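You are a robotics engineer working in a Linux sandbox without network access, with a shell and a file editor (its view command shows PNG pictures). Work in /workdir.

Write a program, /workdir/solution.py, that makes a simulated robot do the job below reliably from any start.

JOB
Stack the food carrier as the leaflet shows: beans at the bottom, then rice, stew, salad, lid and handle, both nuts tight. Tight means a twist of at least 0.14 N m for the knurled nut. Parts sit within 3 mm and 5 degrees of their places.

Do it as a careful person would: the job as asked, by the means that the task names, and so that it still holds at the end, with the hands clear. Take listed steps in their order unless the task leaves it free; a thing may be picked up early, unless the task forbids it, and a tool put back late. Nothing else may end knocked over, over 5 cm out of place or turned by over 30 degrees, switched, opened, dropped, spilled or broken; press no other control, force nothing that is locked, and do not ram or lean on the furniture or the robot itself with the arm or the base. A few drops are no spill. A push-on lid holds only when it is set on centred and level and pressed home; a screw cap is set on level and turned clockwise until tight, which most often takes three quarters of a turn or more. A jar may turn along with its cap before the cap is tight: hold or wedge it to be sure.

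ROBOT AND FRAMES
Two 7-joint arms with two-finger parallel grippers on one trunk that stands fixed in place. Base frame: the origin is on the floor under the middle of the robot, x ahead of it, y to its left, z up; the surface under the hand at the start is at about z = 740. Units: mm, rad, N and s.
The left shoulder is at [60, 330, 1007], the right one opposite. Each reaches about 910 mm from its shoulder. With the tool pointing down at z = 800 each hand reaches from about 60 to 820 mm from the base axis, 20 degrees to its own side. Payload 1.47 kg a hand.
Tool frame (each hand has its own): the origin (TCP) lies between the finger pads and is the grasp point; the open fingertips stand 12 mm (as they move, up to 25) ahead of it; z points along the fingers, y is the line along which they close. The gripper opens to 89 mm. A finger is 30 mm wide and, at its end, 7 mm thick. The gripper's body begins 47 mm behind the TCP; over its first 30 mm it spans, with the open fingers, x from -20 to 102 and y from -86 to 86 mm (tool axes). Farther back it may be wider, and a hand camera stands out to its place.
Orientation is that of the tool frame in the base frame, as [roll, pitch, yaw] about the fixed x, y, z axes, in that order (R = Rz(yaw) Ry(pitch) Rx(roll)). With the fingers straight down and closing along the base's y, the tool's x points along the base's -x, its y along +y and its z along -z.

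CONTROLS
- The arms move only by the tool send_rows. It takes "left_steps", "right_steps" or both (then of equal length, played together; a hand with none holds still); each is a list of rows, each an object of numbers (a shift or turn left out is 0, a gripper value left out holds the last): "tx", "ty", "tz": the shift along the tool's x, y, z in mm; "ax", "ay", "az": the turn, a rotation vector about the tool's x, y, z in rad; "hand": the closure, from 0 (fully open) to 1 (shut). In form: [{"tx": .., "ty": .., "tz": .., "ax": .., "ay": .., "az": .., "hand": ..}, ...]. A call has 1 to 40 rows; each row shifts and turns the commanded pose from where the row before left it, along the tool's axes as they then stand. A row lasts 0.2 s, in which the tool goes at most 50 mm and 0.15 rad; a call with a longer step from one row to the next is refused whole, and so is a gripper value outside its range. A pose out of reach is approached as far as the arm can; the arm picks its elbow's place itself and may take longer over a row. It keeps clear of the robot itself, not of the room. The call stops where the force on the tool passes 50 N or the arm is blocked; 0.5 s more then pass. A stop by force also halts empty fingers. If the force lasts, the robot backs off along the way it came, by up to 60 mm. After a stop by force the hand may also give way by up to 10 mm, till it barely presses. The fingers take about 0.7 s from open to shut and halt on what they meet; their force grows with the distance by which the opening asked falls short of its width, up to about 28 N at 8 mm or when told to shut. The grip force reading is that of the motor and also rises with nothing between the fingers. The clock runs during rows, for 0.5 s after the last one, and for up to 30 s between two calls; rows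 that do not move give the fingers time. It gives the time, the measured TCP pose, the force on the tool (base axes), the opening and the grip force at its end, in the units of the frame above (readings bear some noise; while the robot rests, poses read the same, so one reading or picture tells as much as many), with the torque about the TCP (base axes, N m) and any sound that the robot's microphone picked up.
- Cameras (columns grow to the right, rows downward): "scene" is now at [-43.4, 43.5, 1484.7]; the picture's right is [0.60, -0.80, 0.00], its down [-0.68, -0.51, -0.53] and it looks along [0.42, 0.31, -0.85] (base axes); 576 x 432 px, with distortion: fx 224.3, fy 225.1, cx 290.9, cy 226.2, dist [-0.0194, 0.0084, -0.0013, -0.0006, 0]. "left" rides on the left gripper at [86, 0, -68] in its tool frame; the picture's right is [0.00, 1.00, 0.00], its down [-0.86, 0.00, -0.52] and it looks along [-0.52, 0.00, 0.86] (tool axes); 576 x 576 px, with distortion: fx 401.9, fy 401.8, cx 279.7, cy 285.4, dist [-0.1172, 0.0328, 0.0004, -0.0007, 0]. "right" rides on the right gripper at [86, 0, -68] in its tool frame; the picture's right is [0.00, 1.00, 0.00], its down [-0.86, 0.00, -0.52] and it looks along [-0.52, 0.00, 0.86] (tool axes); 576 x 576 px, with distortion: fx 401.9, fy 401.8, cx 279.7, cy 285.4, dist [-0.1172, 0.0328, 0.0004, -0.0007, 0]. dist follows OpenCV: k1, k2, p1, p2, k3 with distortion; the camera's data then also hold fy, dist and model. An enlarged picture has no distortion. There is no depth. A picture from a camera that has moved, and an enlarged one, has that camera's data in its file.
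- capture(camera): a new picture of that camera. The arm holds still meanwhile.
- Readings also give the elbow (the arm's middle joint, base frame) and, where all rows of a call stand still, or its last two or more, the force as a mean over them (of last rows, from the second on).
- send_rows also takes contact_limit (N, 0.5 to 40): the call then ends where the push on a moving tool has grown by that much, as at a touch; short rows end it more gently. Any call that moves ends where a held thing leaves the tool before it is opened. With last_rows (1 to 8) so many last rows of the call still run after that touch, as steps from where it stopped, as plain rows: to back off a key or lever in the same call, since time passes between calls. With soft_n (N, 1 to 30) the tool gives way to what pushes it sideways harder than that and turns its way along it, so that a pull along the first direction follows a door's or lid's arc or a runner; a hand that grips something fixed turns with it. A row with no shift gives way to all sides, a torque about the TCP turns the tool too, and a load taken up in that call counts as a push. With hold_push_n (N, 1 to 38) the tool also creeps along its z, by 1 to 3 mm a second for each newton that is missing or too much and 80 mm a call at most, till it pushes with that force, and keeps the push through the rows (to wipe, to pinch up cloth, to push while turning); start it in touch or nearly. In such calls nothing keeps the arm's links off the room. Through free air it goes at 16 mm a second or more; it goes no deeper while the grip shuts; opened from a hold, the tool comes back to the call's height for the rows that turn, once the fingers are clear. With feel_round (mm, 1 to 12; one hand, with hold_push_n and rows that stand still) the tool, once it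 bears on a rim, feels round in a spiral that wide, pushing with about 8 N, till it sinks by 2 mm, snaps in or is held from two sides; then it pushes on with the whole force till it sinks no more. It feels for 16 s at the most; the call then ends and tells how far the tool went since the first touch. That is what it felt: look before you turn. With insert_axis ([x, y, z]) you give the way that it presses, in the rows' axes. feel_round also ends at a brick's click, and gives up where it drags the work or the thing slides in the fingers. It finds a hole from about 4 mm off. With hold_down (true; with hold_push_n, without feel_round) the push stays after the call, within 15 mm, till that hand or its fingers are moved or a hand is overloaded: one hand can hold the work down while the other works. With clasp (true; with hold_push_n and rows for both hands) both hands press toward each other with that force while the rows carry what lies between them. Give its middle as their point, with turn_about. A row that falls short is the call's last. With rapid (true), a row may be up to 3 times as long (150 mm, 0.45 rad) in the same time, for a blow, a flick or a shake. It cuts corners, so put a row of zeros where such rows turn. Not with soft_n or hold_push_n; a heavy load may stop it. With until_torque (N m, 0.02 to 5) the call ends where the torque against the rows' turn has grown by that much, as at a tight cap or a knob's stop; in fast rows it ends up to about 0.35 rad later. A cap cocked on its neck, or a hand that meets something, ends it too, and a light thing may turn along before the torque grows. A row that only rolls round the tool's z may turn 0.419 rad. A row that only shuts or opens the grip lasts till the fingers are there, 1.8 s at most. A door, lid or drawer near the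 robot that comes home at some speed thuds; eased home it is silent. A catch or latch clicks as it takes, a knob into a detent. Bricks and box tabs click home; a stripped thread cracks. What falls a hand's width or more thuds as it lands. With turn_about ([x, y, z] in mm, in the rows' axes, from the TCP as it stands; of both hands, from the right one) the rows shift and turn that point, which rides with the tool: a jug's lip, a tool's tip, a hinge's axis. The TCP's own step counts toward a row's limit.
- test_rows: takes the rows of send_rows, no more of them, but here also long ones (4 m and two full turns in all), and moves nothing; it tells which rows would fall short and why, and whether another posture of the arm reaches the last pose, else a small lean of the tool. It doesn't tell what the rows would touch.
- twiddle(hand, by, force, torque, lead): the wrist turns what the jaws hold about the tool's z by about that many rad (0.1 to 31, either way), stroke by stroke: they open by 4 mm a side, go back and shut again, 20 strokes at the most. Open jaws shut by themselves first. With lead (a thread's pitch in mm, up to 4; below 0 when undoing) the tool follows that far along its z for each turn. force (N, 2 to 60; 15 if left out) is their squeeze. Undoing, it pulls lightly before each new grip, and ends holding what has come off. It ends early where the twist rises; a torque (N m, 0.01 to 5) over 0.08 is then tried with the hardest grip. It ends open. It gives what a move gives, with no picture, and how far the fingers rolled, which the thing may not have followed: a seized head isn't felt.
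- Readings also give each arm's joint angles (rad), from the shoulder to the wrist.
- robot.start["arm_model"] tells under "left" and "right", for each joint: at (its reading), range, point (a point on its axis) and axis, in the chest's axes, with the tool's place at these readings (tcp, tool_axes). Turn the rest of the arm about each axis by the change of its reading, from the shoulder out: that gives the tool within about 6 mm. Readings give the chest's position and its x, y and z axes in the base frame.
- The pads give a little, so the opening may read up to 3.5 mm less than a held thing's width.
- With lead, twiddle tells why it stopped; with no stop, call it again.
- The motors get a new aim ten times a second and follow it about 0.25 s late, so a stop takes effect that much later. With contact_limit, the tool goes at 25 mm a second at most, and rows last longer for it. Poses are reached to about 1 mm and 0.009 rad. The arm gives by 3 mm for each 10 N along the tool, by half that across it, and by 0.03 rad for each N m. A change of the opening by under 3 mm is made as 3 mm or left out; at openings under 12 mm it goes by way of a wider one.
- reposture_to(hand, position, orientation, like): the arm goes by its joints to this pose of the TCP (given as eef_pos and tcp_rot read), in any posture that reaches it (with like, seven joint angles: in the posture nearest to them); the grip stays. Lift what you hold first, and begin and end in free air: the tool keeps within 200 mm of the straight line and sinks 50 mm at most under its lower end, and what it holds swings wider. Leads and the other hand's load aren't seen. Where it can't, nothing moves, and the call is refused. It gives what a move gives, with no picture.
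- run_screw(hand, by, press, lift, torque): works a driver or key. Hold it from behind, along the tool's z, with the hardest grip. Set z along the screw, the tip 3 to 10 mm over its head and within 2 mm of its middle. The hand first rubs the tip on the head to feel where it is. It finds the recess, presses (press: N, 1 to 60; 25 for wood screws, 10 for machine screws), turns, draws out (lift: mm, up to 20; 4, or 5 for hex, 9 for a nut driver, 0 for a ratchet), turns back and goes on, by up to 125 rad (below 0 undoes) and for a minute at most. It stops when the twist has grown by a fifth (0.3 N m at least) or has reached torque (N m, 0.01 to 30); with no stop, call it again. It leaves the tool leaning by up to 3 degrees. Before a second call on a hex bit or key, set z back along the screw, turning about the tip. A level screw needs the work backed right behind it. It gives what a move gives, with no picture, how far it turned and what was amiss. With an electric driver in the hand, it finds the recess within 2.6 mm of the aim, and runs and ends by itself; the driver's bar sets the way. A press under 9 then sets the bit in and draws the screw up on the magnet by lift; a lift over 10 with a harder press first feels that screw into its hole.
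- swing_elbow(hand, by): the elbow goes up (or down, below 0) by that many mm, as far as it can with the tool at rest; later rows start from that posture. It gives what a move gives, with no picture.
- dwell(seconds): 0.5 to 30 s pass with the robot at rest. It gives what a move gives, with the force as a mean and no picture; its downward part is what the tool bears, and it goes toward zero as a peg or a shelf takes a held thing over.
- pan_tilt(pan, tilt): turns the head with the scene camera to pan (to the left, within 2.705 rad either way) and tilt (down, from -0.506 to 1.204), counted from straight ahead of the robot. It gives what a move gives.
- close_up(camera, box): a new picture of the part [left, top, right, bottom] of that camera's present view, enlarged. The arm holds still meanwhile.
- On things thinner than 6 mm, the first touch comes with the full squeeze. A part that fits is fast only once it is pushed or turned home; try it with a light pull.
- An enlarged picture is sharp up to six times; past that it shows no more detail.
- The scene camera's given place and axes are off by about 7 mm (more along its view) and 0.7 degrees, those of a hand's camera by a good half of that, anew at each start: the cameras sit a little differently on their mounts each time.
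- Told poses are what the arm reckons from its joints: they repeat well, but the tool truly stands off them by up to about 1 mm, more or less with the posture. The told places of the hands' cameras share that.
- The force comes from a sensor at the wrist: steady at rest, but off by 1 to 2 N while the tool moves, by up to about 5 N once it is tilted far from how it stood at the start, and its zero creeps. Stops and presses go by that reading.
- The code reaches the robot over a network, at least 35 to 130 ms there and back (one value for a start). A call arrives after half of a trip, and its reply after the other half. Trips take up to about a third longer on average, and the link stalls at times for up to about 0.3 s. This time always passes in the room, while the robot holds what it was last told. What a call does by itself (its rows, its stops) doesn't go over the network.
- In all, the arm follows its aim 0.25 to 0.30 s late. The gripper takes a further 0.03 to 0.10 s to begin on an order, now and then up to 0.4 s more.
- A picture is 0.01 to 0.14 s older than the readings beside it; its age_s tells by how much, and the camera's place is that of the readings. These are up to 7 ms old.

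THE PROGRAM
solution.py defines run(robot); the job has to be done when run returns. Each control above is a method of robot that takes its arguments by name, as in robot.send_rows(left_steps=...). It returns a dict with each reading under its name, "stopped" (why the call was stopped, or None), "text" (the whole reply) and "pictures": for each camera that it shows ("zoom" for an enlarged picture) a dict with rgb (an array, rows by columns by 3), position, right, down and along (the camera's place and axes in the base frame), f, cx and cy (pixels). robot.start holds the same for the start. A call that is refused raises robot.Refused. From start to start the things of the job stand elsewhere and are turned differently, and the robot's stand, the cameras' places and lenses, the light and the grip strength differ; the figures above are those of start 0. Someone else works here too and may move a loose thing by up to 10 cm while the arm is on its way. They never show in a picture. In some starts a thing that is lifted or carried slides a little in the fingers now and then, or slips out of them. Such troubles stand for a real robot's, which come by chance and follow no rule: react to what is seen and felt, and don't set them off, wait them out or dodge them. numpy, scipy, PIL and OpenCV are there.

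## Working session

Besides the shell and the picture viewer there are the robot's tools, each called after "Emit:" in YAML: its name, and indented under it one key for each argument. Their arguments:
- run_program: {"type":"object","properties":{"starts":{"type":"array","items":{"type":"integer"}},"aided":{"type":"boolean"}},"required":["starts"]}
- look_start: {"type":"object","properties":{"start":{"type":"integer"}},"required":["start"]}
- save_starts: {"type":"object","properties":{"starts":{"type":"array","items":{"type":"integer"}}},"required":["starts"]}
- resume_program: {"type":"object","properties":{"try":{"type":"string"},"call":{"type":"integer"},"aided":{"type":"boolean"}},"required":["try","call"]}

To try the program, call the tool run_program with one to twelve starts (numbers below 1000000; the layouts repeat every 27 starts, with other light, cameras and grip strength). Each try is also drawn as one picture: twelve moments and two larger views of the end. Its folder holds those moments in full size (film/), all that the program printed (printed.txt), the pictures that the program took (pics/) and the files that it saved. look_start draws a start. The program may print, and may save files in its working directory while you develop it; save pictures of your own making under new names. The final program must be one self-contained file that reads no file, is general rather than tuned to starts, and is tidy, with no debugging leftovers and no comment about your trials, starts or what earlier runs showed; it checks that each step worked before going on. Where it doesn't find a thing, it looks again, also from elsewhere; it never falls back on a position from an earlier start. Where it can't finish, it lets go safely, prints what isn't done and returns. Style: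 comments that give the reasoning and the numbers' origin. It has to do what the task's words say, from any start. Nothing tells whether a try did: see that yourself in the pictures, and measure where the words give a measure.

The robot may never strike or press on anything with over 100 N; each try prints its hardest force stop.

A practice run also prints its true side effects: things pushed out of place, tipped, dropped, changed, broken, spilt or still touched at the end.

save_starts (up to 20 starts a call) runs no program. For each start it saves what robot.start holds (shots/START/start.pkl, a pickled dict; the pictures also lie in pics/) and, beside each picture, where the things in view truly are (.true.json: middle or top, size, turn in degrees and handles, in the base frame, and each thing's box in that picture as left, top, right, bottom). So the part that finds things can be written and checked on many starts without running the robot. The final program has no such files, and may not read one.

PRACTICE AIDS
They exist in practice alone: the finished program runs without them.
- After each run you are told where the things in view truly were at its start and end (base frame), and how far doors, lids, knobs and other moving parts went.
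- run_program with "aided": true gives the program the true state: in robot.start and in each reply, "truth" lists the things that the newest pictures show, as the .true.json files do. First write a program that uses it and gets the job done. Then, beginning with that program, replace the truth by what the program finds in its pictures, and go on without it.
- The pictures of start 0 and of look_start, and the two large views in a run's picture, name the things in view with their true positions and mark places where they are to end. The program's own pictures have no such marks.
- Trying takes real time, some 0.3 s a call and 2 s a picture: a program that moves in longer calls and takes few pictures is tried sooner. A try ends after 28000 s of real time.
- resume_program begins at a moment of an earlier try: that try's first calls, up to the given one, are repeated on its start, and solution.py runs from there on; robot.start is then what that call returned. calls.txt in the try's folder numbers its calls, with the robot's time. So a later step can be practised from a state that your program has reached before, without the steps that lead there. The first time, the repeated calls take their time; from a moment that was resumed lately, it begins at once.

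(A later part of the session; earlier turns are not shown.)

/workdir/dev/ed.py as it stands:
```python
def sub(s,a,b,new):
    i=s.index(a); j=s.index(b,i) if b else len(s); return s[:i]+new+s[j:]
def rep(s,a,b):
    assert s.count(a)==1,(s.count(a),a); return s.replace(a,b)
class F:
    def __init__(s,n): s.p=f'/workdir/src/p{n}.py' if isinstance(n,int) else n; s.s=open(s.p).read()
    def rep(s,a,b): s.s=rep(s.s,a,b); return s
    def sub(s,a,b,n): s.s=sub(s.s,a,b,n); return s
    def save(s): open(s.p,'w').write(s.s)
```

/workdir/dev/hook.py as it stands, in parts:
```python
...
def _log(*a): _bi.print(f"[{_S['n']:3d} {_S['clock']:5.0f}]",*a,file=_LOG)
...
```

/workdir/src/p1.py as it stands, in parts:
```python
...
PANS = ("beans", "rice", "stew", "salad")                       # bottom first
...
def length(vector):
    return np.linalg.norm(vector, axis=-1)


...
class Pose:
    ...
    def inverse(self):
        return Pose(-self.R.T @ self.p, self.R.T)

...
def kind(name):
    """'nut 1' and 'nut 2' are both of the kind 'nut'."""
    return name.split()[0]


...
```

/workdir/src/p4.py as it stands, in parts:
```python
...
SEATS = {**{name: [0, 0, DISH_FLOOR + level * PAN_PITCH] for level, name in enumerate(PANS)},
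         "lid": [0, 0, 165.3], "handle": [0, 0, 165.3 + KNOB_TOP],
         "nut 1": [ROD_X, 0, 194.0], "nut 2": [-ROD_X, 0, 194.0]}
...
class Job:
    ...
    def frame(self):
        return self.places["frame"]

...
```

```bash
cd /workdir && cp -r src src_v4 && cd dev && cat > /tmp/e.py <<'EOF'
from ed import F
F(4).rep('''        if name == "lid":
            point[:2] = self.stack[PANS[-1]].p[:2]
''','''        if name == "lid":         # as near the axis as its play in the top pan allows
            off = self.stack[PANS[-1]].p[:2]
            point[:2] = off * (1 - LID_PLAY / max(length(off), LID_PLAY))
''').rep('''            # At this height and level, a part is on the rods or in the pan below,
            # which leaves it less play than the task allows.
            pose = self.frame.inverse() @ part.pose
            miss = pose.p - SEATS[name]
            if length(miss[:2]) < 4 and abs(miss[2]) < 2.5 and pose.tilt < 0.06:
                self.stack[name] = pose
            else:
''','''            # The task's 3 mm and 5 degrees, less what the picture may be off by.
            pose = self.frame.inverse() @ part.pose
            miss = pose.p - SEATS[name]
            if length(miss[:2]) < 2.4 and abs(miss[2]) < 2.5 and pose.tilt < 0.06:
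                self.stack[name] = pose
            else:                 # it counts as loose, and will be lifted off and set on anew
''').rep('''ROUND = ("lid", "nut")
''','''ROUND = ("lid", "nut")
LID_PLAY = 1.1                    # the lid's lip goes into a pan this far off centre
''').save()
EOF
PYTHONPATH=. python3 /tmp/e.py; cd ..; cat dev/e10.py; cat build.sh; sed -n 1,150p src/p1.py
```

```text
# ---- experiment (resume): drag things
def run(robot):
    r=_Spy(robot); j=_restore(r,'/workdir/runs/024_start73/state_beans.pkl')
    hh=j.handholds; j.best_setting=lambda *a:(-1,None)
    def far(name):
        if kind(name)=='nut' and j.arm.side=='left': return [((1,1),[j.arm.posed(np.array([2000,0,0.]))])]
        return [(g,[t for t in ts if t.tilt>LEAN[kind(name)]]) for g,ts in hh(name)]
    j.handholds=far
    nut=max(('nut 1','nut 2'),key=lambda n:j.places[n].p[0])
    for name in ('handle','salad','stew'):
        try:
            j.search(name); p=j.places[name].p; j.drag(name); j.search(name); print(name,p,j.places[name].p)
        except Trouble as t: print(name,t)
        except Exception: _log(_tb.format_exc()); raise
    j.withdraw()
LEAN=dict(salad=.2,stew=-1,handle=.2)
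#!/bin/sh
# build.sh [extra files]: solution.py = src + extras
cd /workdir; cat src/p1.py src/p2.py src/p3.py src/p4.py "$@" > solution.py; cd /tmp && python3 -c "import sys; sys.path.insert(0,'/workdir'); sys.dont_write_bytecode=True; import solution"; wc -l /workdir/solution.py
"""Stack the food carrier: four pans, lid, handle and two knurled nuts.

The left hand does the work and its camera does all the measuring: the parts'
outlines are matched to the edges in its pictures.  Units are mm, rad and N.
"""
import cv2
import numpy as np
from scipy.spatial.transform import Rotation

# ---------------------------------------------------------------- the parts
# Sizes of the parts, measured in enlarged pictures.  A part's origin is the
# middle of its underside; its x runs through the two holes or rods.
TABLE = 740.0                     # height of the top, from the task
RIM_IN, RIM_OUT = 55.35, 58.0     # radii of the rim, of pans and dish alike
PAN_HEIGHT, EAR_TOP = 46.0, 39.2
FOOD_TOP = 28.0                   # the food lies 18 mm under the rim
DISH_FLOOR, DISH_RIM = 5.0, 11.0
PAN_PITCH = 40.0                  # a pan's foot sinks 6 mm into the one below
ROD_X, ROD_RADIUS, ROD_TOP = 72.0, 3.0, 206.0
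HOLE_RADIUS = 4.5                 # so a hole has 1.5 mm of play on a rod
LID_RADIUS, LID_EDGE, LID_FACE = 58.9, 8.0, 10.5
KNOB_RADIUS, KNOB_TOP = 21.0, 23.0
STRAP_END, STRAP_TOP = 86.0, 5.0
BAR_Z, BAR_RADIUS, BAR_END = 40.3, 7.9, 36.0
POST_X, POST_RADIUS = 29.0, 3.0   # the handle's bar stands on two posts
NUT_RADIUS, NUT_TOP, NUT_SHOULDER = 12.3, 16.0, 4.0
# The leaflet is an A3 sheet that leans back from its foot, on a prop.
LEAFLET_SIDE, LEAFLET_RIDGE, LEAFLET_PROP = 210.0, np.array([134.0, 0, 265.0]), 193.0
PANS = ("beans", "rice", "stew", "salad")                       # bottom first
# How far over a part's underside its holes begin.
HOLE_Z = {**{name: EAR_TOP - 3 for name in PANS}, "handle": 0.0, "nut": 0.0}

# ---------------------------------------------------------------- geometry
UP = np.array([0.0, 0.0, 1.0])
DOWN = np.diag([1.0, -1.0, -1.0])     # fingers down, camera toward the base's x


def turn(vector):
    return Rotation.from_rotvec(vector).as_matrix()


def turn_vector(matrix):
    return Rotation.from_matrix(matrix).as_rotvec()


def turn_z(angle):
    c, s = np.cos(angle), np.sin(angle)
    return np.array([[c, -s, 0.0], [s, c, 0.0], [0.0, 0.0, 1.0]])


def heading(angle):
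    return np.array([np.cos(angle), np.sin(angle), 0.0])


def bearing(vector):
    return float(np.arctan2(vector[1], vector[0]))


def wrap(angle, period=2 * np.pi):
    return (angle + period / 2) % period - period / 2


def length(vector):
    return np.linalg.norm(vector, axis=-1)


def apart(a, b):
    """Distance of two points as seen from above."""
    return length(np.asarray(a)[..., :2] - np.asarray(b)[..., :2])


class Pose:
    """A place p and axes R (as columns)."""

    def __init__(self, p, R):
        self.p, self.R = np.array(p, float), np.array(R, float)

    def __matmul__(self, other):
        return Pose(self.place(other.p), self.R @ other.R)

    def inverse(self):
        return Pose(-self.R.T @ self.p, self.R.T)

    def place(self, points):
        return np.asarray(points, float) @ self.R.T + self.p

    def local(self, points):
        return (np.asarray(points, float) - self.p) @ self.R

    def shifted(self, by):
        return Pose(self.p + by, self.R)

    def raised(self, by):
        return self.shifted(by * UP)

    def backed(self, by):
        """Drawn back along its own z."""
        return self.shifted(-by * self.R[:, 2])

    def at_height(self, z):
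        return self.raised(z - self.p[2])

    def nudged(self, step):
        """Shifted by step[:3] and turned in place by step[3:], in base axes."""
        return Pose(self.p + step[:3], turn(step[3:]) @ self.R)

    def step_to(self, other):
        return np.append(other.p - self.p, turn_vector(other.R @ self.R.T))

    @property
    def yaw(self):
        return bearing(self.R[:, 0])

    @property
    def tilt(self):
        """Angle between the z axis and the plumb line, up or down."""
        return float(np.arccos(min(1.0, abs(self.R[2, 2]))))


def standing(xy, yaw=0.0, z=TABLE):
    return Pose([xy[0], xy[1], z], turn_z(yaw))


# A handle that has fallen over rests on an edge of its strap and on its bar,
# which here lies over the origin.
ON_ITS_SIDE = Pose([0, 39.9, 13.6], turn([np.radians(98), 0, 0]))


def has_fallen(pose):
    return pose.tilt > 1.0


# ---------------------------------------------------------------- outlines
# An outline is a list of points on a part's edges with their tangents, as an
# array of n x 2 x 3.  It depends on the eye's place (in the part's frame),
# since round things show another silhouette from each side.
def arc(centre, radius, count, start=0.0, end=2 * np.pi):
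    a = start + (end - start) * (np.arange(count) + 0.5) / count
    c, s, zero = np.cos(a), np.sin(a), 0 * a
    return np.stack([centre + radius * np.stack([c, s, zero], 1),
                     np.stack([-s, c, zero], 1)], 1)


def half_ring(centre, radius, count, eye, far):
    middle = bearing(eye - centre) + (np.pi if far else 0.0)
    return arc(np.array(centre, float), radius, count, middle - 1.4, middle + 1.4)


def line(a, b, count):
    a, b = np.array(a, float), np.array(b, float)
```

```bash
cd /workdir && cat src/p2.py
```

```text
# ---------------------------------------------------------------- pictures
class Mount:
    """Where a hand's camera sits on its tool.

    The told place is off by some mm and tenths of a degree, anew each time;
    `error` is that offset in the camera's axes, found by calibrate().
    """

    def __init__(self):
        self.told, self.error, self.known = [], np.zeros(6), False

    def note(self, tool, camera):
        self.told.append(tool.inverse() @ camera)

    def on_tool(self):
        """The told mount; a mean, as the TCP's readings bear some noise."""
        turns = Rotation.from_matrix([m.R for m in self.told]).mean()
        return Pose(np.median([m.p for m in self.told], axis=0), turns.as_matrix())


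class View:
    """One picture of a hand's camera with all that is known about it."""

    def __init__(self, picture, mount, tool, opening):
        self.develop(picture)
        self.mount = mount
        mount.note(tool, self.told)
        # The camera's place is steadier than the TCP's reading.
        self.tool = self.told @ mount.on_tool().inverse()
        self.free[-26:] = 0                       # the gripper's body shows there
        self.hide(self.tool, finger_shapes(opening, 0.3 if mount.known else 6.0))

    def develop(self, picture):
        self.rgb = picture["rgb"].astype(np.float32)
        self.lens = [picture["f"], picture.get("fy", picture["f"]), picture["cx"], picture["cy"]]
        self.distortion = picture.get("dist", np.zeros(5))
        # In an enlarged picture an edge is some pixels wide; all pixel
        # measures grow with it.  500 px is a little over the plain focal length.
        self.grain = max(1.0, np.sqrt(picture["f"] / 500))
        self.smooth = cv2.GaussianBlur(self.rgb, (0, 0), 0.7 * self.grain)
        axes = np.array([picture["right"], picture["down"], picture["along"]]).T
        self.told = Pose(picture["position"], Rotation.from_matrix(axes).as_matrix())
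        self.free, self.covers = np.ones(self.rgb.shape[:2], np.uint8), []

    @property
    def camera(self):
        error = self.mount.error
        return self.told @ Pose(error[:3], turn(error[3:]))

    def project(self, points):
        seen = self.camera.local(points)
        depth = np.maximum(seen[..., 2], 1.0)
        # Far outside the picture the lens's formula folds back; stay short of it.
        x, y = (np.clip(seen[..., i] / depth, -1.5, 1.5) for i in (0, 1))
        k1, k2, p1, p2 = self.distortion[:4]
        r2 = x * x + y * y
        gain = 1 + k1 * r2 + k2 * r2 * r2
        fx, fy, cx, cy = self.lens
        return np.stack([fx * (x * gain + 2 * p1 * x * y + p2 * (r2 + 2 * x * x)) + cx,
                         fy * (y * gain + p1 * (r2 + 2 * y * y) + 2 * p2 * x * y) + cy], -1)

    def hide(self, pose, shapes):
        """Leave out the pixels that these convex shapes cover, and a seam round them."""
        self.covers.append((pose, shapes))
        for points in shapes:
            hull = cv2.convexHull(self.project(pose.place(points)).round().astype(np.int32))
            cv2.fillConvexPoly(self.free, hull, 0)
            cv2.polylines(self.free, [hull], True, 0, 3)

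    def shows(self, pixels):
        u, v = (np.round(pixels[..., i]).astype(int) for i in (0, 1))
        rows, columns = self.free.shape
        inside = (u >= 3) & (v >= 3) & (u < columns - 3) & (v < rows - 3)
        return inside & (self.free[np.clip(v, 0, rows - 1), np.clip(u, 0, columns - 1)] > 0)

    def sample(self, pixels):
        pixels = pixels.astype(np.float32)
        return cv2.remap(self.smooth, pixels[..., 0], pixels[..., 1], cv2.INTER_LINEAR,
                         borderMode=cv2.BORDER_REPLICATE)

    def colours(self, points):
        """The colours at those of the points that the picture shows."""
        pixels = self.project(points)
        pixels = pixels[self.shows(pixels)]
        return self.sample(pixels[None])[0] if len(pixels) else np.zeros((0, 3))

    def ray(self, pixel):
        fx, fy, cx, cy = self.lens
        flat = cv2.undistortPoints(np.array([[pixel]], float), np.array(
            [[fx, 0, cx], [0, fy, cy], [0, 0, 1]]), np.array(self.distortion, float))
        return self.camera.R @ np.append(flat.ravel(), 1.0)

    def on_level(self, pixel, z):
        ray, eye = self.ray(pixel), self.camera.p
        return eye + ray * (z - eye[2]) / min(ray[2], -1e-3)


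class CloseUp(View):
    """An enlarged part of a view."""

    def __init__(self, picture, whole):
        self.develop(picture)
        self.mount = whole.mount
        for cover in whole.covers:
            self.hide(*cover)


# ---------------------------------------------------------------- edge fitting
FAINTEST_EDGE = 3.0     # grey levels per pixel; the pictures' grain stays below


class Edges:
    """What a picture shows across an outline, within `reach` pixels of it."""

    def __init__(self, view, outline, pose, spread=None, reach=3.0):
        edges = outline(pose.local(view.camera.p))
        self.view, self.total = view, len(edges)
        edges = edges[view.shows(view.project(pose.place(edges[:, 0])))]
        self.points = pose.place(edges[:, 0])
        self.count = len(edges)
        if not self.count:
            return
        pixels = view.project(self.points)
        along = view.project(self.points + 0.2 * edges[:, 1] @ pose.R.T) - pixels
        along *= view.grain / np.maximum(length(along), 1e-9)[:, None]
        across = along[:, ::-1] * [1, -1]
        # By how many grains each point moves across its edge per mm of shift ...
        self.by_shift = np.stack([((view.project(self.points + 0.2 * axis) - pixels) * across).sum(1)
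                                  for axis in np.eye(3)], 1) / (0.2 * view.grain ** 2)
        # ... and so per step of the whole pose.
        self.by_step = self.about(pose.p)
        if spread is not None:
            reach += min(40.0, np.percentile(length(self.by_step @ spread.T), 90) * 2.2)
        reach = np.ceil(reach)
        self.offsets = np.arange(-reach, reach + 0.1, 0.5)
        ladder = np.arange(-reach - 1, reach + 1.1, 0.5)
        across_line = pixels[:, None] + ladder[:, None] * across[:, None]
        profile = sum(view.sample(across_line + k * along[:, None]) for k in (-1.3, 0, 1.3)) / 3
        slope = length(profile[:, 2:] - profile[:, :-2])
        before, here, after = slope[:, :-2], slope[:, 1:-1], slope[:, 2:]
        peak = (here >= before) & (here > after) & (here > FAINTEST_EDGE)
        # Strong edges count little more than clear ones: a glint is no better.
        self.strength = peak * here / (here + 2 * FAINTEST_EDGE)
        self.exact = self.offsets + 0.25 * (before - after) / np.minimum(
            before - 2 * here + after, -1e-6)

    def about(self, centre):
        return np.hstack([self.by_shift, np.cross(self.points - centre, self.by_shift)])

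    def support(self, steps, blur):
        """How well each of these steps would lay the outline on edges."""
        tent = np.clip(1 - abs(self.offsets[:, None] - self.offsets) / (2 * blur), 0, 1)
        near = (self.strength[:, None, :] * tent).max(2)
        near -= near.mean(1, keepdims=True)       # clutter fits everywhere: no merit
        index = np.round((steps @ self.by_step.T - self.offsets[0]) * 2).astype(int)
        return near[np.arange(self.count), np.clip(index, 0, len(self.offsets) - 1)].sum(1)

    def nearest(self, width):
        """Each point's distance to its likeliest edge, and the weight of that."""
        merit = self.strength * np.exp(-0.5 * (self.offsets / width) ** 2)
        rows, best = np.arange(self.count), merit.argmax(1)
        found = merit[rows, best] > 0.01
        miss = np.where(found, self.exact[rows, best], 0.0)
        return miss, found * self.strength[rows, best] / (1 + (2 * miss / width) ** 2)


class Fit:
    """A fitted pose; `quality` is the share of its visible outline that lies on
    edges, `seen` the share of the outline that is visible."""

    def __init__(self, pose, quality, seen):
        self.pose, self.quality, self.seen = pose, quality, seen

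    def good(self, quality=0.55, seen=0.45):
        return self.quality >= quality and self.seen >= seen


# A spread is the doubt about a pose: each of its rows is a step (see
# Pose.nudged) by which the pose may be off, one standard deviation long.
def flat_spread(shift, yaw=0.0, rise=0.0, tilt=0.0):
    """The doubt about a thing that stands about level."""
    return np.diag([shift, shift, rise, tilt, tilt, yaw])


def hinged_spread(pose, hinge, shifts, turns):
    """The doubt about a thing that can slide along a hinge's axes and turn about them."""
    slides, axes = hinge.R.T * np.c_[shifts], hinge.R.T * np.c_[turns]
    return np.block([[slides, 0 * axes], [np.cross(axes, pose.p - hinge.p), axes]])


def fit(views, outline, guess, spread):
    """The pose near `guess` at which the outline lies on the pictures' edges.

    A shrinking random search finds the right edges among their neighbours,
    then least squares settle on them.  Both count in standard deviations.
    """
    def gather(pose, **how):
        every = [Edges(view, outline, pose, **how) for view in views]
        return [e for e in every if e.count], sum(e.total for e in every)

    dice = np.random.default_rng(0)
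    pose, gone = guess, np.zeros(6)
    for share in (1.0, 0.35):
        edges, _ = gather(pose, spread=share * spread)
        if not edges:
            return Fit(guess, 0.0, 0.0)
        pull = 0.005 * sum(e.count for e in edges)
        scale = share * max(np.median(length(e.by_step @ spread.T)) for e in edges)
        best = np.zeros((1, 6))
        for narrow in (1.0, 0.4, 0.15):
            steps = dice.normal(size=(1200, 6)) * share * narrow * spread.any(1)
            steps = np.vstack([best, steps + best[np.arange(1200) % len(best)]])
            blur = float(np.clip(0.25 * narrow * scale, 0.75, 3.0))
            merit = sum(e.support(steps @ spread, blur) for e in edges)
            best = steps[np.argsort(pull * length(steps + gone) ** 2 - merit)[:8]]
        pose, gone = pose.nudged(best[0] @ spread), gone + best[0]
    for width in (2.0, 1.4, 1.0, 1.0):
        edges, total = gather(pose, reach=2 * width + 1)
        if not edges:
            return Fit(guess, 0.0, 0.0)
        miss, weight = np.hstack([e.nearest(width) for e in edges])
        # Neighbouring points err alike, so each counts as 1.5 px, not as its 0.3.
        slopes = np.vstack([e.by_step for e in edges]) @ spread.T / 1.5
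        step = np.linalg.solve(slopes.T * weight @ slopes + np.eye(6),
                               slopes.T @ (weight * miss / 1.5) - gone)
        pose, gone = pose.nudged(step @ spread), gone + step
    return Fit(pose, float(np.mean((weight > 0) & (abs(miss) < 1.0))), len(miss) / total)


def best_fit(views, outline, starts, enough=0.8):
    """The best fit from several (guess, spread), tried in turn till one is good enough."""
    best = None
    for guess, spread in starts:
        result = fit(views, outline, guess, spread)
        if best is None or result.quality > best.quality + 0.02:
            best = result
        if best.quality >= enough:
            break
    return best


def calibrate(mount, views, poses, doubt):
    """Find the camera's mount error together with the parts' places.

    The parts stood still in all the views.  Views with the wrist rolled
    differently pin the offset across the tool; the parts' known sizes and the
    table's height pin the rest.  `doubt` is the share of the error still left.
    """
    names = sorted(poses)
    size, sightings = 6 + 3 * len(names), []
    for view in views:
        for index, name in enumerate(names):
            outline, pose = OUTLINES[kind(name)], poses[name]
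            edges = Edges(view, outline, pose)
            if edges.count < 0.5 * edges.total:
                continue
            # Each picture picks its own edges first, lest all settle on wrong ones.
            seen = fit([view], outline, pose, doubt * flat_spread(5.0, 0.02, 4.0, 0.007))
            if not seen.good(0.65):
                continue
            edges = Edges(view, outline, seen.pose)
            miss, weight = edges.nearest(1.0)
            miss -= edges.by_step @ [*(pose.p - seen.pose.p), *turn_vector(pose.R @ seen.pose.R.T)]
            camera, slopes = view.camera, np.zeros((edges.count, size))
            moved = -edges.about(camera.p)
            slopes[:, :3], slopes[:, 3:6] = moved[:, :3] @ camera.R, moved[:, 3:] @ camera.R
            slopes[:, 6 + 3 * index:9 + 3 * index] = edges.by_step[:, [0, 1, 5]]
            sightings.append((slopes, miss, weight))
    # The task gives the mount as good to about 4 mm and 0.4 degrees.
    pull = (1.5 / np.array([4.0] * 3 + [0.007] * 3 + [30.0, 30.0, 0.3] * len(names))) ** 2
    step = np.zeros(size)
    for tolerance in (10.0, 2.0, 1.0, 0.7):      # px; sightings that disagree fade out
        normal, right = np.diag(pull), -pull * np.append(mount.error, np.zeros(size - 6))
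        for slopes, miss, weight in sightings:
            discord = np.average((miss - slopes @ step) ** 2, weights=weight)
            trusted = slopes.T * weight / (1 + discord / tolerance ** 2) ** 2
            normal, right = normal + trusted @ slopes, right + trusted @ miss
        step = np.linalg.solve(normal, right)
    mount.error = mount.error + step[:6]
    for name, (x, y, yaw) in zip(names, step[6:].reshape(-1, 3)):
        poses[name] = poses[name].nudged(np.array([x, y, 0, 0, 0, yaw]))


# ---------------------------------------------------------------- finding parts
def tint(rgb):
    """Red and blue against green, as logarithms: shade doesn't change them."""
    logs = np.log(np.asarray(rgb, np.float32) + 6)
    return logs[..., [0, 2]] - logs[..., 1:2]


def is_red(rgb):
    return tint(rgb)[..., 0] > 0.5


def is_leafy(rgb):
    return (tint(rgb)[..., 1] < -0.5) & (tint(rgb)[..., 0] < -0.1)


def disc_points(pose, z, inner, outer):
    """Points all over a level ring on a part."""
    return pose.place(np.vstack([arc([0, 0, z], r, 40)[:, 0] for r in np.linspace(inner, outer, 5)]))


def shows_nut(view, pose):
    # A glare pales the nut's red to 0.35; steel stays under 0.1 in any light.
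    face = view.colours(disc_points(pose, NUT_TOP, 6, 10))
    return len(face) > 100 and np.mean(tint(face)[:, 0] > 0.2) > 0.75


class Plan:
    """A picture redrawn from straight above, as if all lay `rise` above `base`."""

    STEP = 2.0      # mm per cell

    def __init__(self, view, base, rise):
        self.base, z = base, base + rise
        eye, ahead = view.camera.p, view.camera.R[:, 2]
        height = eye[2] - z
        centre = eye + ahead * height * 0.8
        half = min(450.0, 1.1 * height + 60)
        axis = np.arange(-half, half, self.STEP)
        x, y = np.meshgrid(centre[0] + axis, centre[1] + axis, indexing="ij")
        self.points = np.stack([x, y, np.full_like(x, z)], -1)
        pixels = view.project(self.points)
        self.valid = cv2.erode(view.shows(pixels).astype(np.uint8), np.ones((3, 3))) > 0
        # Blur the picture by as much as it shrinks, lest thin rims fall between cells.
        shrink = view.lens[0] * self.STEP / height
        blurred = cv2.GaussianBlur(view.rgb, (0, 0), max(0.6, 0.4 * shrink))
        self.rgb = cv2.remap(blurred, *np.moveaxis(pixels.astype(np.float32), -1, 0), cv2.INTER_LINEAR)
        gx, gy = (cv2.Sobel(self.rgb, -1, i, 1 - i, scale=0.125) for i in (0, 1))
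        # Edge directions as doubled angles, so that dark to light and light to
        # dark count alike; their length is near 1 for any clear edge.
        xx, yy, xy = (gx * gx).sum(2), (gy * gy).sum(2), (gx * gy).sum(2)
        gain = (self.valid / (xx + yy + 30)).astype(np.float32)
        self.grain = [cv2.GaussianBlur(c * gain, (0, 0), 0.6) for c in (xx - yy, 2 * xy)]

    def match(self, edges, yaw):
        """How well the flat outline, so turned, fits at each cell: up to 1."""
        points, tangents = (edges[:, i] @ turn_z(yaw).T for i in (0, 1))
        cells = np.round(points[:, :2] / self.STEP).astype(int)
        half = abs(cells).max()
        doubled = 2 * np.arctan2(tangents[:, 1], tangents[:, 0]) + np.pi
        total = 0
        for grain, weight in zip(self.grain, (np.cos(doubled), np.sin(doubled))):
            kernel = np.zeros((2 * half + 1,) * 2, np.float32)
            np.add.at(kernel, tuple((cells + half).T), weight / len(cells))
            total = total + cv2.filter2D(grain, -1, kernel, borderType=cv2.BORDER_CONSTANT)
        return total

    def best_places(self, edges, yaws, least, count):
        """The best few places and turns for an outline, 40 mm apart or more."""
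        matches = np.array([self.match(edges, yaw) for yaw in yaws])
        best, places = matches.max(0), []
        while len(places) < count and best.max() > least:
            cell = np.unravel_index(best.argmax(), best.shape)
            yaw = yaws[matches[(slice(None), *cell)].argmax()]
            places.append(standing(self.points[cell], yaw, self.base))
            best[apart(self.points, self.points[cell]) < 40] = 0
        return places


class Finder:
    """Finds the parts that stand on the table, anywhere in a picture."""

    def __init__(self, views, shoulder):
        # The table fills most of the band that the arm works in.
        band = np.array([shoulder * [1, 1, 0] + r * heading(a) + TABLE * UP
                         for r in range(450, 700, 10) for a in np.arange(-0.5, 0.9, 0.02)])
        colours = np.vstack([view.colours(band) for view in views])
        self.brightness = np.median(colours.mean(1))
        tints = tint(colours)
        self.table = np.median(tints, axis=0)
        for _ in range(3):
            self.table = np.median(tints[length(tints - self.table) < 0.15], axis=0)

    def is_table(self, rgb):
        # Bare steel lies about 0.35 from the table's tint: draw the line halfway.
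        return length(tint(rgb) - self.table) < 0.17

    def surroundings(self, view, pose, radius):
        """The share of table round a place, and the table's brightness there."""
        ring = view.colours(disc_points(pose, 0, radius, radius + 25))
        table = self.is_table(ring)
        if not table.any():
            return 0.0, 1.0
        return table.mean(), np.percentile(ring[table].mean(1), 70)

    def contents(self, view, pose):
        """Which pan this is, by its food."""
        food = view.colours(disc_points(pose, 0.5 * (FOOD_TOP + PAN_HEIGHT), 8, 36))
        around, brightness = self.surroundings(view, pose, 70)
        if len(food) < 60 or around < 0.25:
            return None
        grey = food.mean(1)
        if is_red(food).mean() > 0.5:
            return "stew"
        if is_leafy(food).mean() > 0.5:
            return "salad"
        if np.median(grey) < 0.55 * brightness:
            return "beans"
        # Grains make rice speckled; the dish and the lid are smooth.
        speckle = np.median(abs(np.diff(grey))) / np.median(grey)
        return "rice" if speckle > 0.025 and self.is_table(food).mean() < 0.3 else None

    def is_what_it_seems(self, view, name, pose):
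        """Whether the colours inside a fitted outline are that part's."""
        if name in PANS:
            return self.contents(view, pose) == name
        around, brightness = self.surroundings(view, standing(pose.p, z=pose.p[2]),
                                               18 if name == "nut" else 66)
        if name == "nut":
            return around > 0.4 and shows_nut(view, pose)
        if name == "handle":
            dark = view.colours(pose.place(line([-30, 0, BAR_Z], [30, 0, BAR_Z], 30)[:, 0]))
            if has_fallen(pose):      # its strap is then seen edge on
                return len(dark) > 20 and around > 0.25 and self.is_table(dark).mean() < 0.5 \
                    and np.median(dark) < 0.7 * brightness
            light = view.colours(pose.place(np.vstack(
                [line([s * 45, 0, STRAP_TOP], [s * 64, 0, STRAP_TOP], 15)[:, 0] for s in (1, -1)])))
        else:
            dark = view.colours(disc_points(pose, KNOB_TOP if name == "lid" else DISH_FLOOR, 3, 14))
            light = view.colours(disc_points(pose, LID_EDGE, 38, 48))
        if min(len(dark), len(light)) < 10 or around < 0.25 or self.is_table(light).mean() > 0.5:
            return False
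        black_middle = np.median(dark) < 0.7 * np.median(light)
        if name == "frame":
            return not black_middle and np.median(light) > 0.55 * brightness
        return black_middle and not is_red(light).any()

    def confirms(self, view, name, result):
        """Whether a fit shows that part.  Rims look alike: unless nearly all of
        the outline lies on edges, the colours have to agree as well."""
        return result.good(0.75, 0.25) or (
            result.good(0.52, 0.25) and self.is_what_it_seems(view, name, result.pose))

    def turned(self, view, outline, pose):
        """A round part's pose, turned to where its ears show best."""
        def merit(yaw):
            edges = Edges(view, outline, standing(pose.p, yaw, pose.p[2]))
            return edges.nearest(2.0)[1].sum() if edges.count else 0.0
        return standing(pose.p, max(np.arange(0, np.pi, 0.05), key=merit), pose.p[2])

    def guesses(self, view, wanted, base):
        """Rough places of things that might be the wanted parts."""
        # Until the mount is known the height is doubtful too.
        rise = 0.5 if view.mount.known else 4.0
        centred = flat_spread(3.0, rise=rise)
        if wanted & set(PANS):
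            ring = arc([0, 0, 0], RIM_OUT - 1, 120)
            for pose in Plan(view, base, PAN_HEIGHT).best_places(ring, [0.0], 0.2, 7):
                name = self.contents(view, pose)
                if name in wanted:
                    pose = fit([view], lambda eye: rim(PAN_HEIGHT, eye), pose, centred).pose
                    yield name, self.turned(view, pan_outline, pose)
        if wanted & {"frame", "lid", "handle"}:
            plan = Plan(view, base, LID_EDGE)
            for pose in plan.best_places(arc([0, 0, 0], RIM_OUT + 0.7, 120), [0.0], 0.2, 7):
                if "lid" in wanted and self.is_what_it_seems(view, "lid", pose):
                    yield "lid", pose
                elif "frame" in wanted and self.is_what_it_seems(view, "frame", pose):
                    pose = fit([view], lambda eye: rim(DISH_RIM, eye), pose, centred).pose
                    yield "frame", self.turned(view, dish_outline, pose)
            if "handle" in wanted:
                fallen = posed_outline(posts_and_bar, ON_ITS_SIDE, 400 * UP)
                poses = plan.best_places(STRAP, np.arange(0, np.pi, 0.07), 0.25, 5) + [
                    pose @ ON_ITS_SIDE for pose in plan.best_places(fallen, np.arange(0, 2 * np.pi, 0.08), 0.25, 6)]
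                for pose in poses:
                    if self.is_what_it_seems(view, "handle", pose):
                        yield "handle", pose
        if "nut" in wanted:
            red = (is_red(view.smooth) & (view.free > 0)).astype(np.uint8)
            _, _, stats, middles = cv2.connectedComponentsWithStats(red)
            for area, middle in zip(stats[1:, cv2.CC_STAT_AREA], middles[1:]):
                place = view.on_level(middle, base + 0.6 * NUT_TOP)
                radius = view.lens[0] * NUT_RADIUS / max(view.camera.local(place)[2], 1.0)
                if 0.55 < area / (np.pi * radius ** 2) < 1.8:
                    yield "nut", standing(place, z=base)

    def find(self, view, wanted, base=TABLE):
        """The wanted kinds of parts that the picture shows, as (kind, Fit)."""
        found = []
        for name, pose in self.guesses(view, set(wanted), base):
            rise = 0.0 if view.mount.known else 4.0
            spread = flat_spread(2.5, 0.0 if name in ("lid", "nut") else 0.04, rise)
            result = fit([view], OUTLINES[name], pose, spread)
            if result.good(0.65) and self.is_what_it_seems(view, name, result.pose):
                result.pose = result.pose.at_height(pose.p[2] if has_fallen(pose) else base)
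                found.append((name, result))
        return found

    def leaflet(self, views, frame):
        """The middle of the leaflet's foot, its x pointing behind it; or None.

        It only has to be kept clear of, so a few mm will do: a random search
        for the pose with paper just inside its edges and table just outside.
        """
        def seam(inset):
            up = LEAFLET_RIDGE / length(LEAFLET_RIDGE)
            side = np.array([0, LEAFLET_SIDE - inset, 0])
            return np.vstack([line(inset * up - side, inset * up + side, 12)[:, 0]] + [
                line(s * side, s * side + 150 * up, 4)[:, 0] for s in (1, -1)])

        insets = np.array([-45, -20, -6, 6, 20, 45])
        points, signs = np.vstack([seam(inset) for inset in insets]), np.repeat(np.sign(insets), 20)
        papers = [view.free * np.where(self.is_table(view.smooth), -1, view.smooth.mean(2)
                                       > 1.3 * self.brightness) for view in views]

        def merits(poses):
            spots = np.array([standing(pose, pose[2]).place(points) for pose in poses])
            total = np.zeros(spots.shape[:2])
            for view, paper in zip(views, papers):
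                pixels = view.project(spots)
                u, v = np.moveaxis(np.clip(pixels, 0, len(paper) - 1).astype(int), -1, 0)
                total += view.shows(pixels) * paper[v, u] * signs
            return np.clip(total, -1, 1).mean(1)

        dice, best = np.random.default_rng(0), np.array([[frame.p[0] + 120, frame.p[1], 0.0]])
        for narrow in (1.0, 0.3, 0.1, 0.03):
            poses = best[np.arange(1500) % len(best)] + narrow * dice.normal(size=(1500, 3)) * [90, 130, 0.3]
            best = poses[np.argsort(-merits(poses))[:10]]
        return standing(best[0], best[0, 2]) if merits(best[:1])[0] > 0.45 else None
```

```bash
cd /workdir && cat > dev/e12.py <<'EOF'

# ---- experiment: judge the first seating of each part as off, so that it is lifted off and set on anew
_insp=Job.inspect; _once=set()
def _inspect(s,name):
    ok=_insp(s,name)
    if ok and kind(name)!='nut' and name not in _once:
        _once.add(name); s.places[name]=s.frame@s.stack.pop(name); _log('FORCED reseat',name); return False
    return ok
Job.inspect=_inspect
EOF
./build.sh dev/hook.py dev/e12.py
```

```text
2035 /workdir/solution.py
```

Emit:
run_program:
  starts: [95,58,82,80,94,70]
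  aided: true

```text
start 95: the program ran to its end; ended at 1200 s after 839 calls; force stops 0; side effects: none; picture: runs/029_start95/film.png
truly, at the start (base frame, mm): carrier frame middle [678.0, 321.0, 843.0], turned -95.0 degrees; black bean pan middle [540.0, 10.0, 763.0], turned 111.0 degrees; white rice pan middle [735.0, 525.0, 763.0], turned -91.0 degrees; red stew pan middle [573.0, 564.0, 763.0], turned -86.0 degrees; green salad pan middle [728.0, 91.0, 763.0], turned -90.0 degrees; carrier lid middle [609.0, 805.0, 751.0], turned -161.0 degrees; carrying handle middle [517.0, 320.0, 764.0], turned -87.0 degrees; knurled nut middle [719.0, -165.0, 748.0], turned 29.0 degrees; knurled nut middle [860.0, 39.0, 748.0], turned -159.0 degrees
truly, at the end (base frame, mm): carrier frame middle [659.0, 322.0, 843.0], turned -92.0 degrees; black bean pan middle [660.0, 323.0, 768.0], turned -92.0 degrees; white rice pan middle [661.0, 321.0, 808.0], turned 88.0 degrees; red stew pan middle [660.0, 322.0, 848.0], turned 87.0 degrees; green salad pan middle [660.0, 321.0, 888.0], turned -93.0 degrees; carrier lid middle [660.0, 322.0, 916.0], turned -31.0 degrees; carrying handle middle [660.0, 322.0, 952.0], turned -92.0 degrees; knurled nut middle [656.0, 250.0, 942.0], turned 153.0 degrees; knurled nut middle [662.0, 394.0, 942.0], turned -40.0 degrees
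[47] beans: it doesn't sit in its place
[63] beans: the rod isn't where it was
[137] rice: it doesn't sit in its place
[152] rice: the rod isn't where it was
[226] stew: it doesn't sit in its place
[291] stew: it sticks 71 mm over its seat
[363] salad: it doesn't sit in its place
[433] lid: it doesn't sit in its place
[524] handle: it sticks 2 mm over its seat
[560] handle: it doesn't sit in its place
[839] The carrier is stacked and both nuts are tight.

start 58: the program ran to its end; ended at 869 s after 602 calls; force stops 0; side effects: none; picture: runs/029_start58/film.png
truly, at the start (base frame, mm): carrier frame middle [636.0, 413.0, 843.0], turned -99.0 degrees; black bean pan middle [476.0, 188.0, 763.0], turned -85.0 degrees; white rice pan middle [668.0, 658.0, 763.0], turned -87.0 degrees; red stew pan middle [520.0, 675.0, 763.0], turned 86.0 degrees; green salad pan middle [673.0, 205.0, 763.0], turned -100.0 degrees; carrier lid middle [650.0, 873.0, 751.0], turned 25.0 degrees; carrying handle middle [483.0, 402.0, 764.0], turned 49.0 degrees; knurled nut middle [676.0, 63.0, 748.0], turned 18.0 degrees; knurled nut middle [813.0, 8.0, 748.0], turned -130.0 degrees
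truly, at the end (base frame, mm): carrier frame middle [637.0, 411.0, 843.0], turned -98.0 degrees; black bean pan middle [637.0, 412.0, 768.0], turned 82.0 degrees; white rice pan middle [637.0, 412.0, 808.0], turned 81.0 degrees; red stew pan middle [637.0, 412.0, 848.0], turned -98.0 degrees; green salad pan middle [637.0, 412.0, 888.0], turned -98.0 degrees; carrier lid middle [637.0, 411.0, 916.0], turned -9.0 degrees; carrying handle middle [637.0, 412.0, 952.0], turned 82.0 degrees; knurled nut middle [647.0, 483.0, 942.0], turned 56.0 degrees; knurled nut middle [627.0, 340.0, 942.0], turned -107.0 degrees
[47] beans: it doesn't sit in its place
[106] rice: it doesn't sit in its place
[164] stew: it doesn't sit in its place
[220] salad: it doesn't sit in its place
[290] lid: it doesn't sit in its place
[345] handle: it doesn't sit in its place
[602] The carrier is stacked and both nuts are tight.

start 82: the program ran to its end; ended at 824 s after 600 calls; force stops 0; side effects: none; picture: runs/029_start82/film.png
truly, at the start (base frame, mm): carrier frame middle [589.0, 483.0, 843.0], turned -84.0 degrees; black bean pan middle [451.0, 183.0, 763.0], turned -79.0 degrees; white rice pan middle [614.0, 708.0, 763.0], turned -92.0 degrees; red stew pan middle [430.0, 711.0, 763.0], turned 123.0 degrees; green salad pan middle [634.0, 28.0, 763.0], turned 85.0 degrees; carrier lid middle [618.0, 933.0, 751.0], turned 154.0 degrees; carrying handle middle [459.0, 466.0, 764.0], turned -108.0 degrees; knurled nut middle [562.0, 344.0, 748.0], turned 22.0 degrees; knurled nut middle [630.0, 208.0, 748.0], turned 104.0 degrees; food carrier leaflet middle [807.0, 488.0, 873.0], turned -88.0 degrees
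truly, at the end (base frame, mm): carrier frame middle [592.0, 483.0, 843.0], turned -82.0 degrees; black bean pan middle [593.0, 482.0, 768.0], turned 97.0 degrees; white rice pan middle [593.0, 482.0, 808.0], turned 97.0 degrees; red stew pan middle [592.0, 482.0, 848.0], turned 98.0 degrees; green salad pan middle [592.0, 483.0, 888.0], turned 98.0 degrees; carrier lid middle [592.0, 483.0, 916.0], turned -145.0 degrees; carrying handle middle [592.0, 483.0, 952.0], turned -82.0 degrees; knurled nut middle [602.0, 411.0, 942.0], turned 124.0 degrees
[47] beans: it doesn't sit in its place
[109] rice: it doesn't sit in its place
[167] stew: it doesn't sit in its place
[221] salad: it doesn't sit in its place
[291] lid: it doesn't sit in its place
[319] handle: it isn't where it was
[352] handle: it doesn't sit in its place
[600] The carrier is stacked and both nuts are tight.

start 80: the program ran to its end; ended at 1002 s after 724 calls; force stops 0; side effects: none; picture: runs/029_start80/film.png
truly, at the start (base frame, mm): carrier frame middle [486.0, 554.0, 843.0], turned -95.0 degrees; black bean pan middle [421.0, 323.0, 763.0], turned -13.0 degrees; white rice pan middle [528.0, 748.0, 763.0], turned -92.0 degrees; red stew pan middle [371.0, 765.0, 763.0], turned -89.0 degrees; green salad pan middle [662.0, 238.0, 763.0], turned 76.0 degrees; carrier lid middle [441.0, 996.0, 751.0], turned 133.0 degrees; carrying handle middle [354.0, 502.0, 764.0], turned -103.0 degrees; knurled nut middle [458.0, 203.0, 748.0], turned 56.0 degrees; knurled nut middle [593.0, 88.0, 748.0], turned -105.0 degrees; food carrier leaflet middle [726.0, 604.0, 873.0], turned -89.0 degrees
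truly, at the end (base frame, mm): carrier frame middle [490.0, 556.0, 843.0], turned -95.0 degrees; black bean pan middle [491.0, 557.0, 768.0], turned 85.0 degrees; white rice pan middle [490.0, 556.0, 808.0], turned 85.0 degrees; red stew pan middle [491.0, 556.0, 848.0], turned -95.0 degrees; green salad pan middle [492.0, 556.0, 888.0], turned 85.0 degrees; carrier lid middle [491.0, 556.0, 916.0], turned 107.0 degrees; carrying handle middle [490.0, 557.0, 952.0], turned -94.0 degrees; knurled nut middle [484.0, 484.0, 942.0], turned 95.0 degrees; knurled nut middle [496.0, 628.0, 942.0], turned -44.0 degrees
[22] beans: it isn't where it was
[39] beans: stopped in row 14 (left hand): the held thing left the tool
[74] beans: it doesn't sit in its place
[89] beans: the rod isn't where it was
[156] rice: it doesn't sit in its place
[247] stew: it doesn't sit in its place
[259] stew: it has slid in the fingers
[330] salad: it doesn't sit in its place
[366] lid: stopped in row 5 (left hand): the held thing left the tool
[417] lid: it doesn't sit in its place
[472] handle: it doesn't sit in its place
[724] The carrier is stacked and both nuts are tight.

start 94: the program ran to its end; ended at 928 s after 657 calls; force stops 0; side effects: none; picture: runs/029_start94/film.png
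truly, at the start (base frame, mm): carrier frame middle [683.0, 377.0, 843.0], turned -2.0 degrees; black bean pan middle [545.0, 134.0, 763.0], turned 80.0 degrees; white rice pan middle [723.0, 588.0, 763.0], turned -86.0 degrees; red stew pan middle [545.0, 601.0, 763.0], turned 87.0 degrees; green salad pan middle [714.0, 192.0, 763.0], turned 85.0 degrees; carrier lid middle [684.0, 854.0, 751.0], turned -43.0 degrees; carrying handle middle [517.0, 373.0, 764.0], turned -79.0 degrees; knurled nut middle [656.0, 68.0, 748.0], turned -174.0 degrees; knurled nut middle [681.0, -39.0, 748.0], turned -3.0 degrees
truly, at the end (base frame, mm): carrier frame middle [658.0, 372.0, 843.0], turned 0.0 degrees; black bean pan middle [658.0, 372.0, 768.0], turned 179.0 degrees; white rice pan middle [660.0, 371.0, 808.0], turned -180.0 degrees; red stew pan middle [658.0, 373.0, 848.0], turned 0.0 degrees; green salad pan middle [659.0, 372.0, 888.0], turned -180.0 degrees; carrier lid middle [659.0, 372.0, 916.0], turned -78.0 degrees; carrying handle middle [658.0, 372.0, 952.0], turned 0.0 degrees; knurled nut middle [730.0, 372.0, 942.0], turned -147.0 degrees; knurled nut middle [586.0, 372.0, 942.0], turned 23.0 degrees
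[22] beans: it isn't where it was
[58] beans: it doesn't sit in its place
[116] rice: it doesn't sit in its place
[193] stew: it doesn't sit in its place
[251] salad: it doesn't sit in its place
[321] lid: it doesn't sit in its place
[377] handle: it doesn't sit in its place
[657] The carrier is stacked and both nuts are tight.

start 70: the program ran to its end; ended at 923 s after 618 calls; force stops 0; side effects: none; picture: runs/029_start70/film.png
truly, at the start (base frame, mm): carrier frame middle [624.0, 423.0, 843.0], turned 10.0 degrees; black bean pan middle [507.0, 233.0, 763.0], turned -83.0 degrees; white rice pan middle [667.0, 634.0, 763.0], turned -91.0 degrees; red stew pan middle [500.0, 799.0, 763.0], turned 65.0 degrees; green salad pan middle [663.0, 206.0, 763.0], turned -87.0 degrees; carrier lid middle [713.0, 891.0, 751.0], turned 80.0 degrees; carrying handle middle [473.0, 496.0, 764.0], turned -75.0 degrees; knurled nut middle [523.0, 79.0, 748.0], turned 12.0 degrees; knurled nut middle [806.0, 12.0, 748.0], turned 61.0 degrees
truly, at the end (base frame, mm): carrier frame middle [623.0, 424.0, 843.0], turned 10.0 degrees; black bean pan middle [623.0, 423.0, 768.0], turned 10.0 degrees; white rice pan middle [625.0, 424.0, 808.0], turned -170.0 degrees; red stew pan middle [622.0, 424.0, 848.0], turned 10.0 degrees; green salad pan middle [623.0, 423.0, 888.0], turned 10.0 degrees; carrier lid middle [624.0, 424.0, 916.0], turned 44.0 degrees; carrying handle middle [623.0, 424.0, 952.0], turned -170.0 degrees; knurled nut middle [694.0, 437.0, 942.0], turned 50.0 degrees; knurled nut middle [552.0, 411.0, 942.0], turned 142.0 degrees
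[49] beans: it doesn't sit in its place
[105] rice: it doesn't sit in its place
[166] stew: it doesn't sit in its place
[199] salad: it isn't where it was
[234] salad: it doesn't sit in its place
[304] lid: it doesn't sit in its place
[357] handle: it doesn't sit in its place
[618] The carrier is stacked and both nuts are tight.
```

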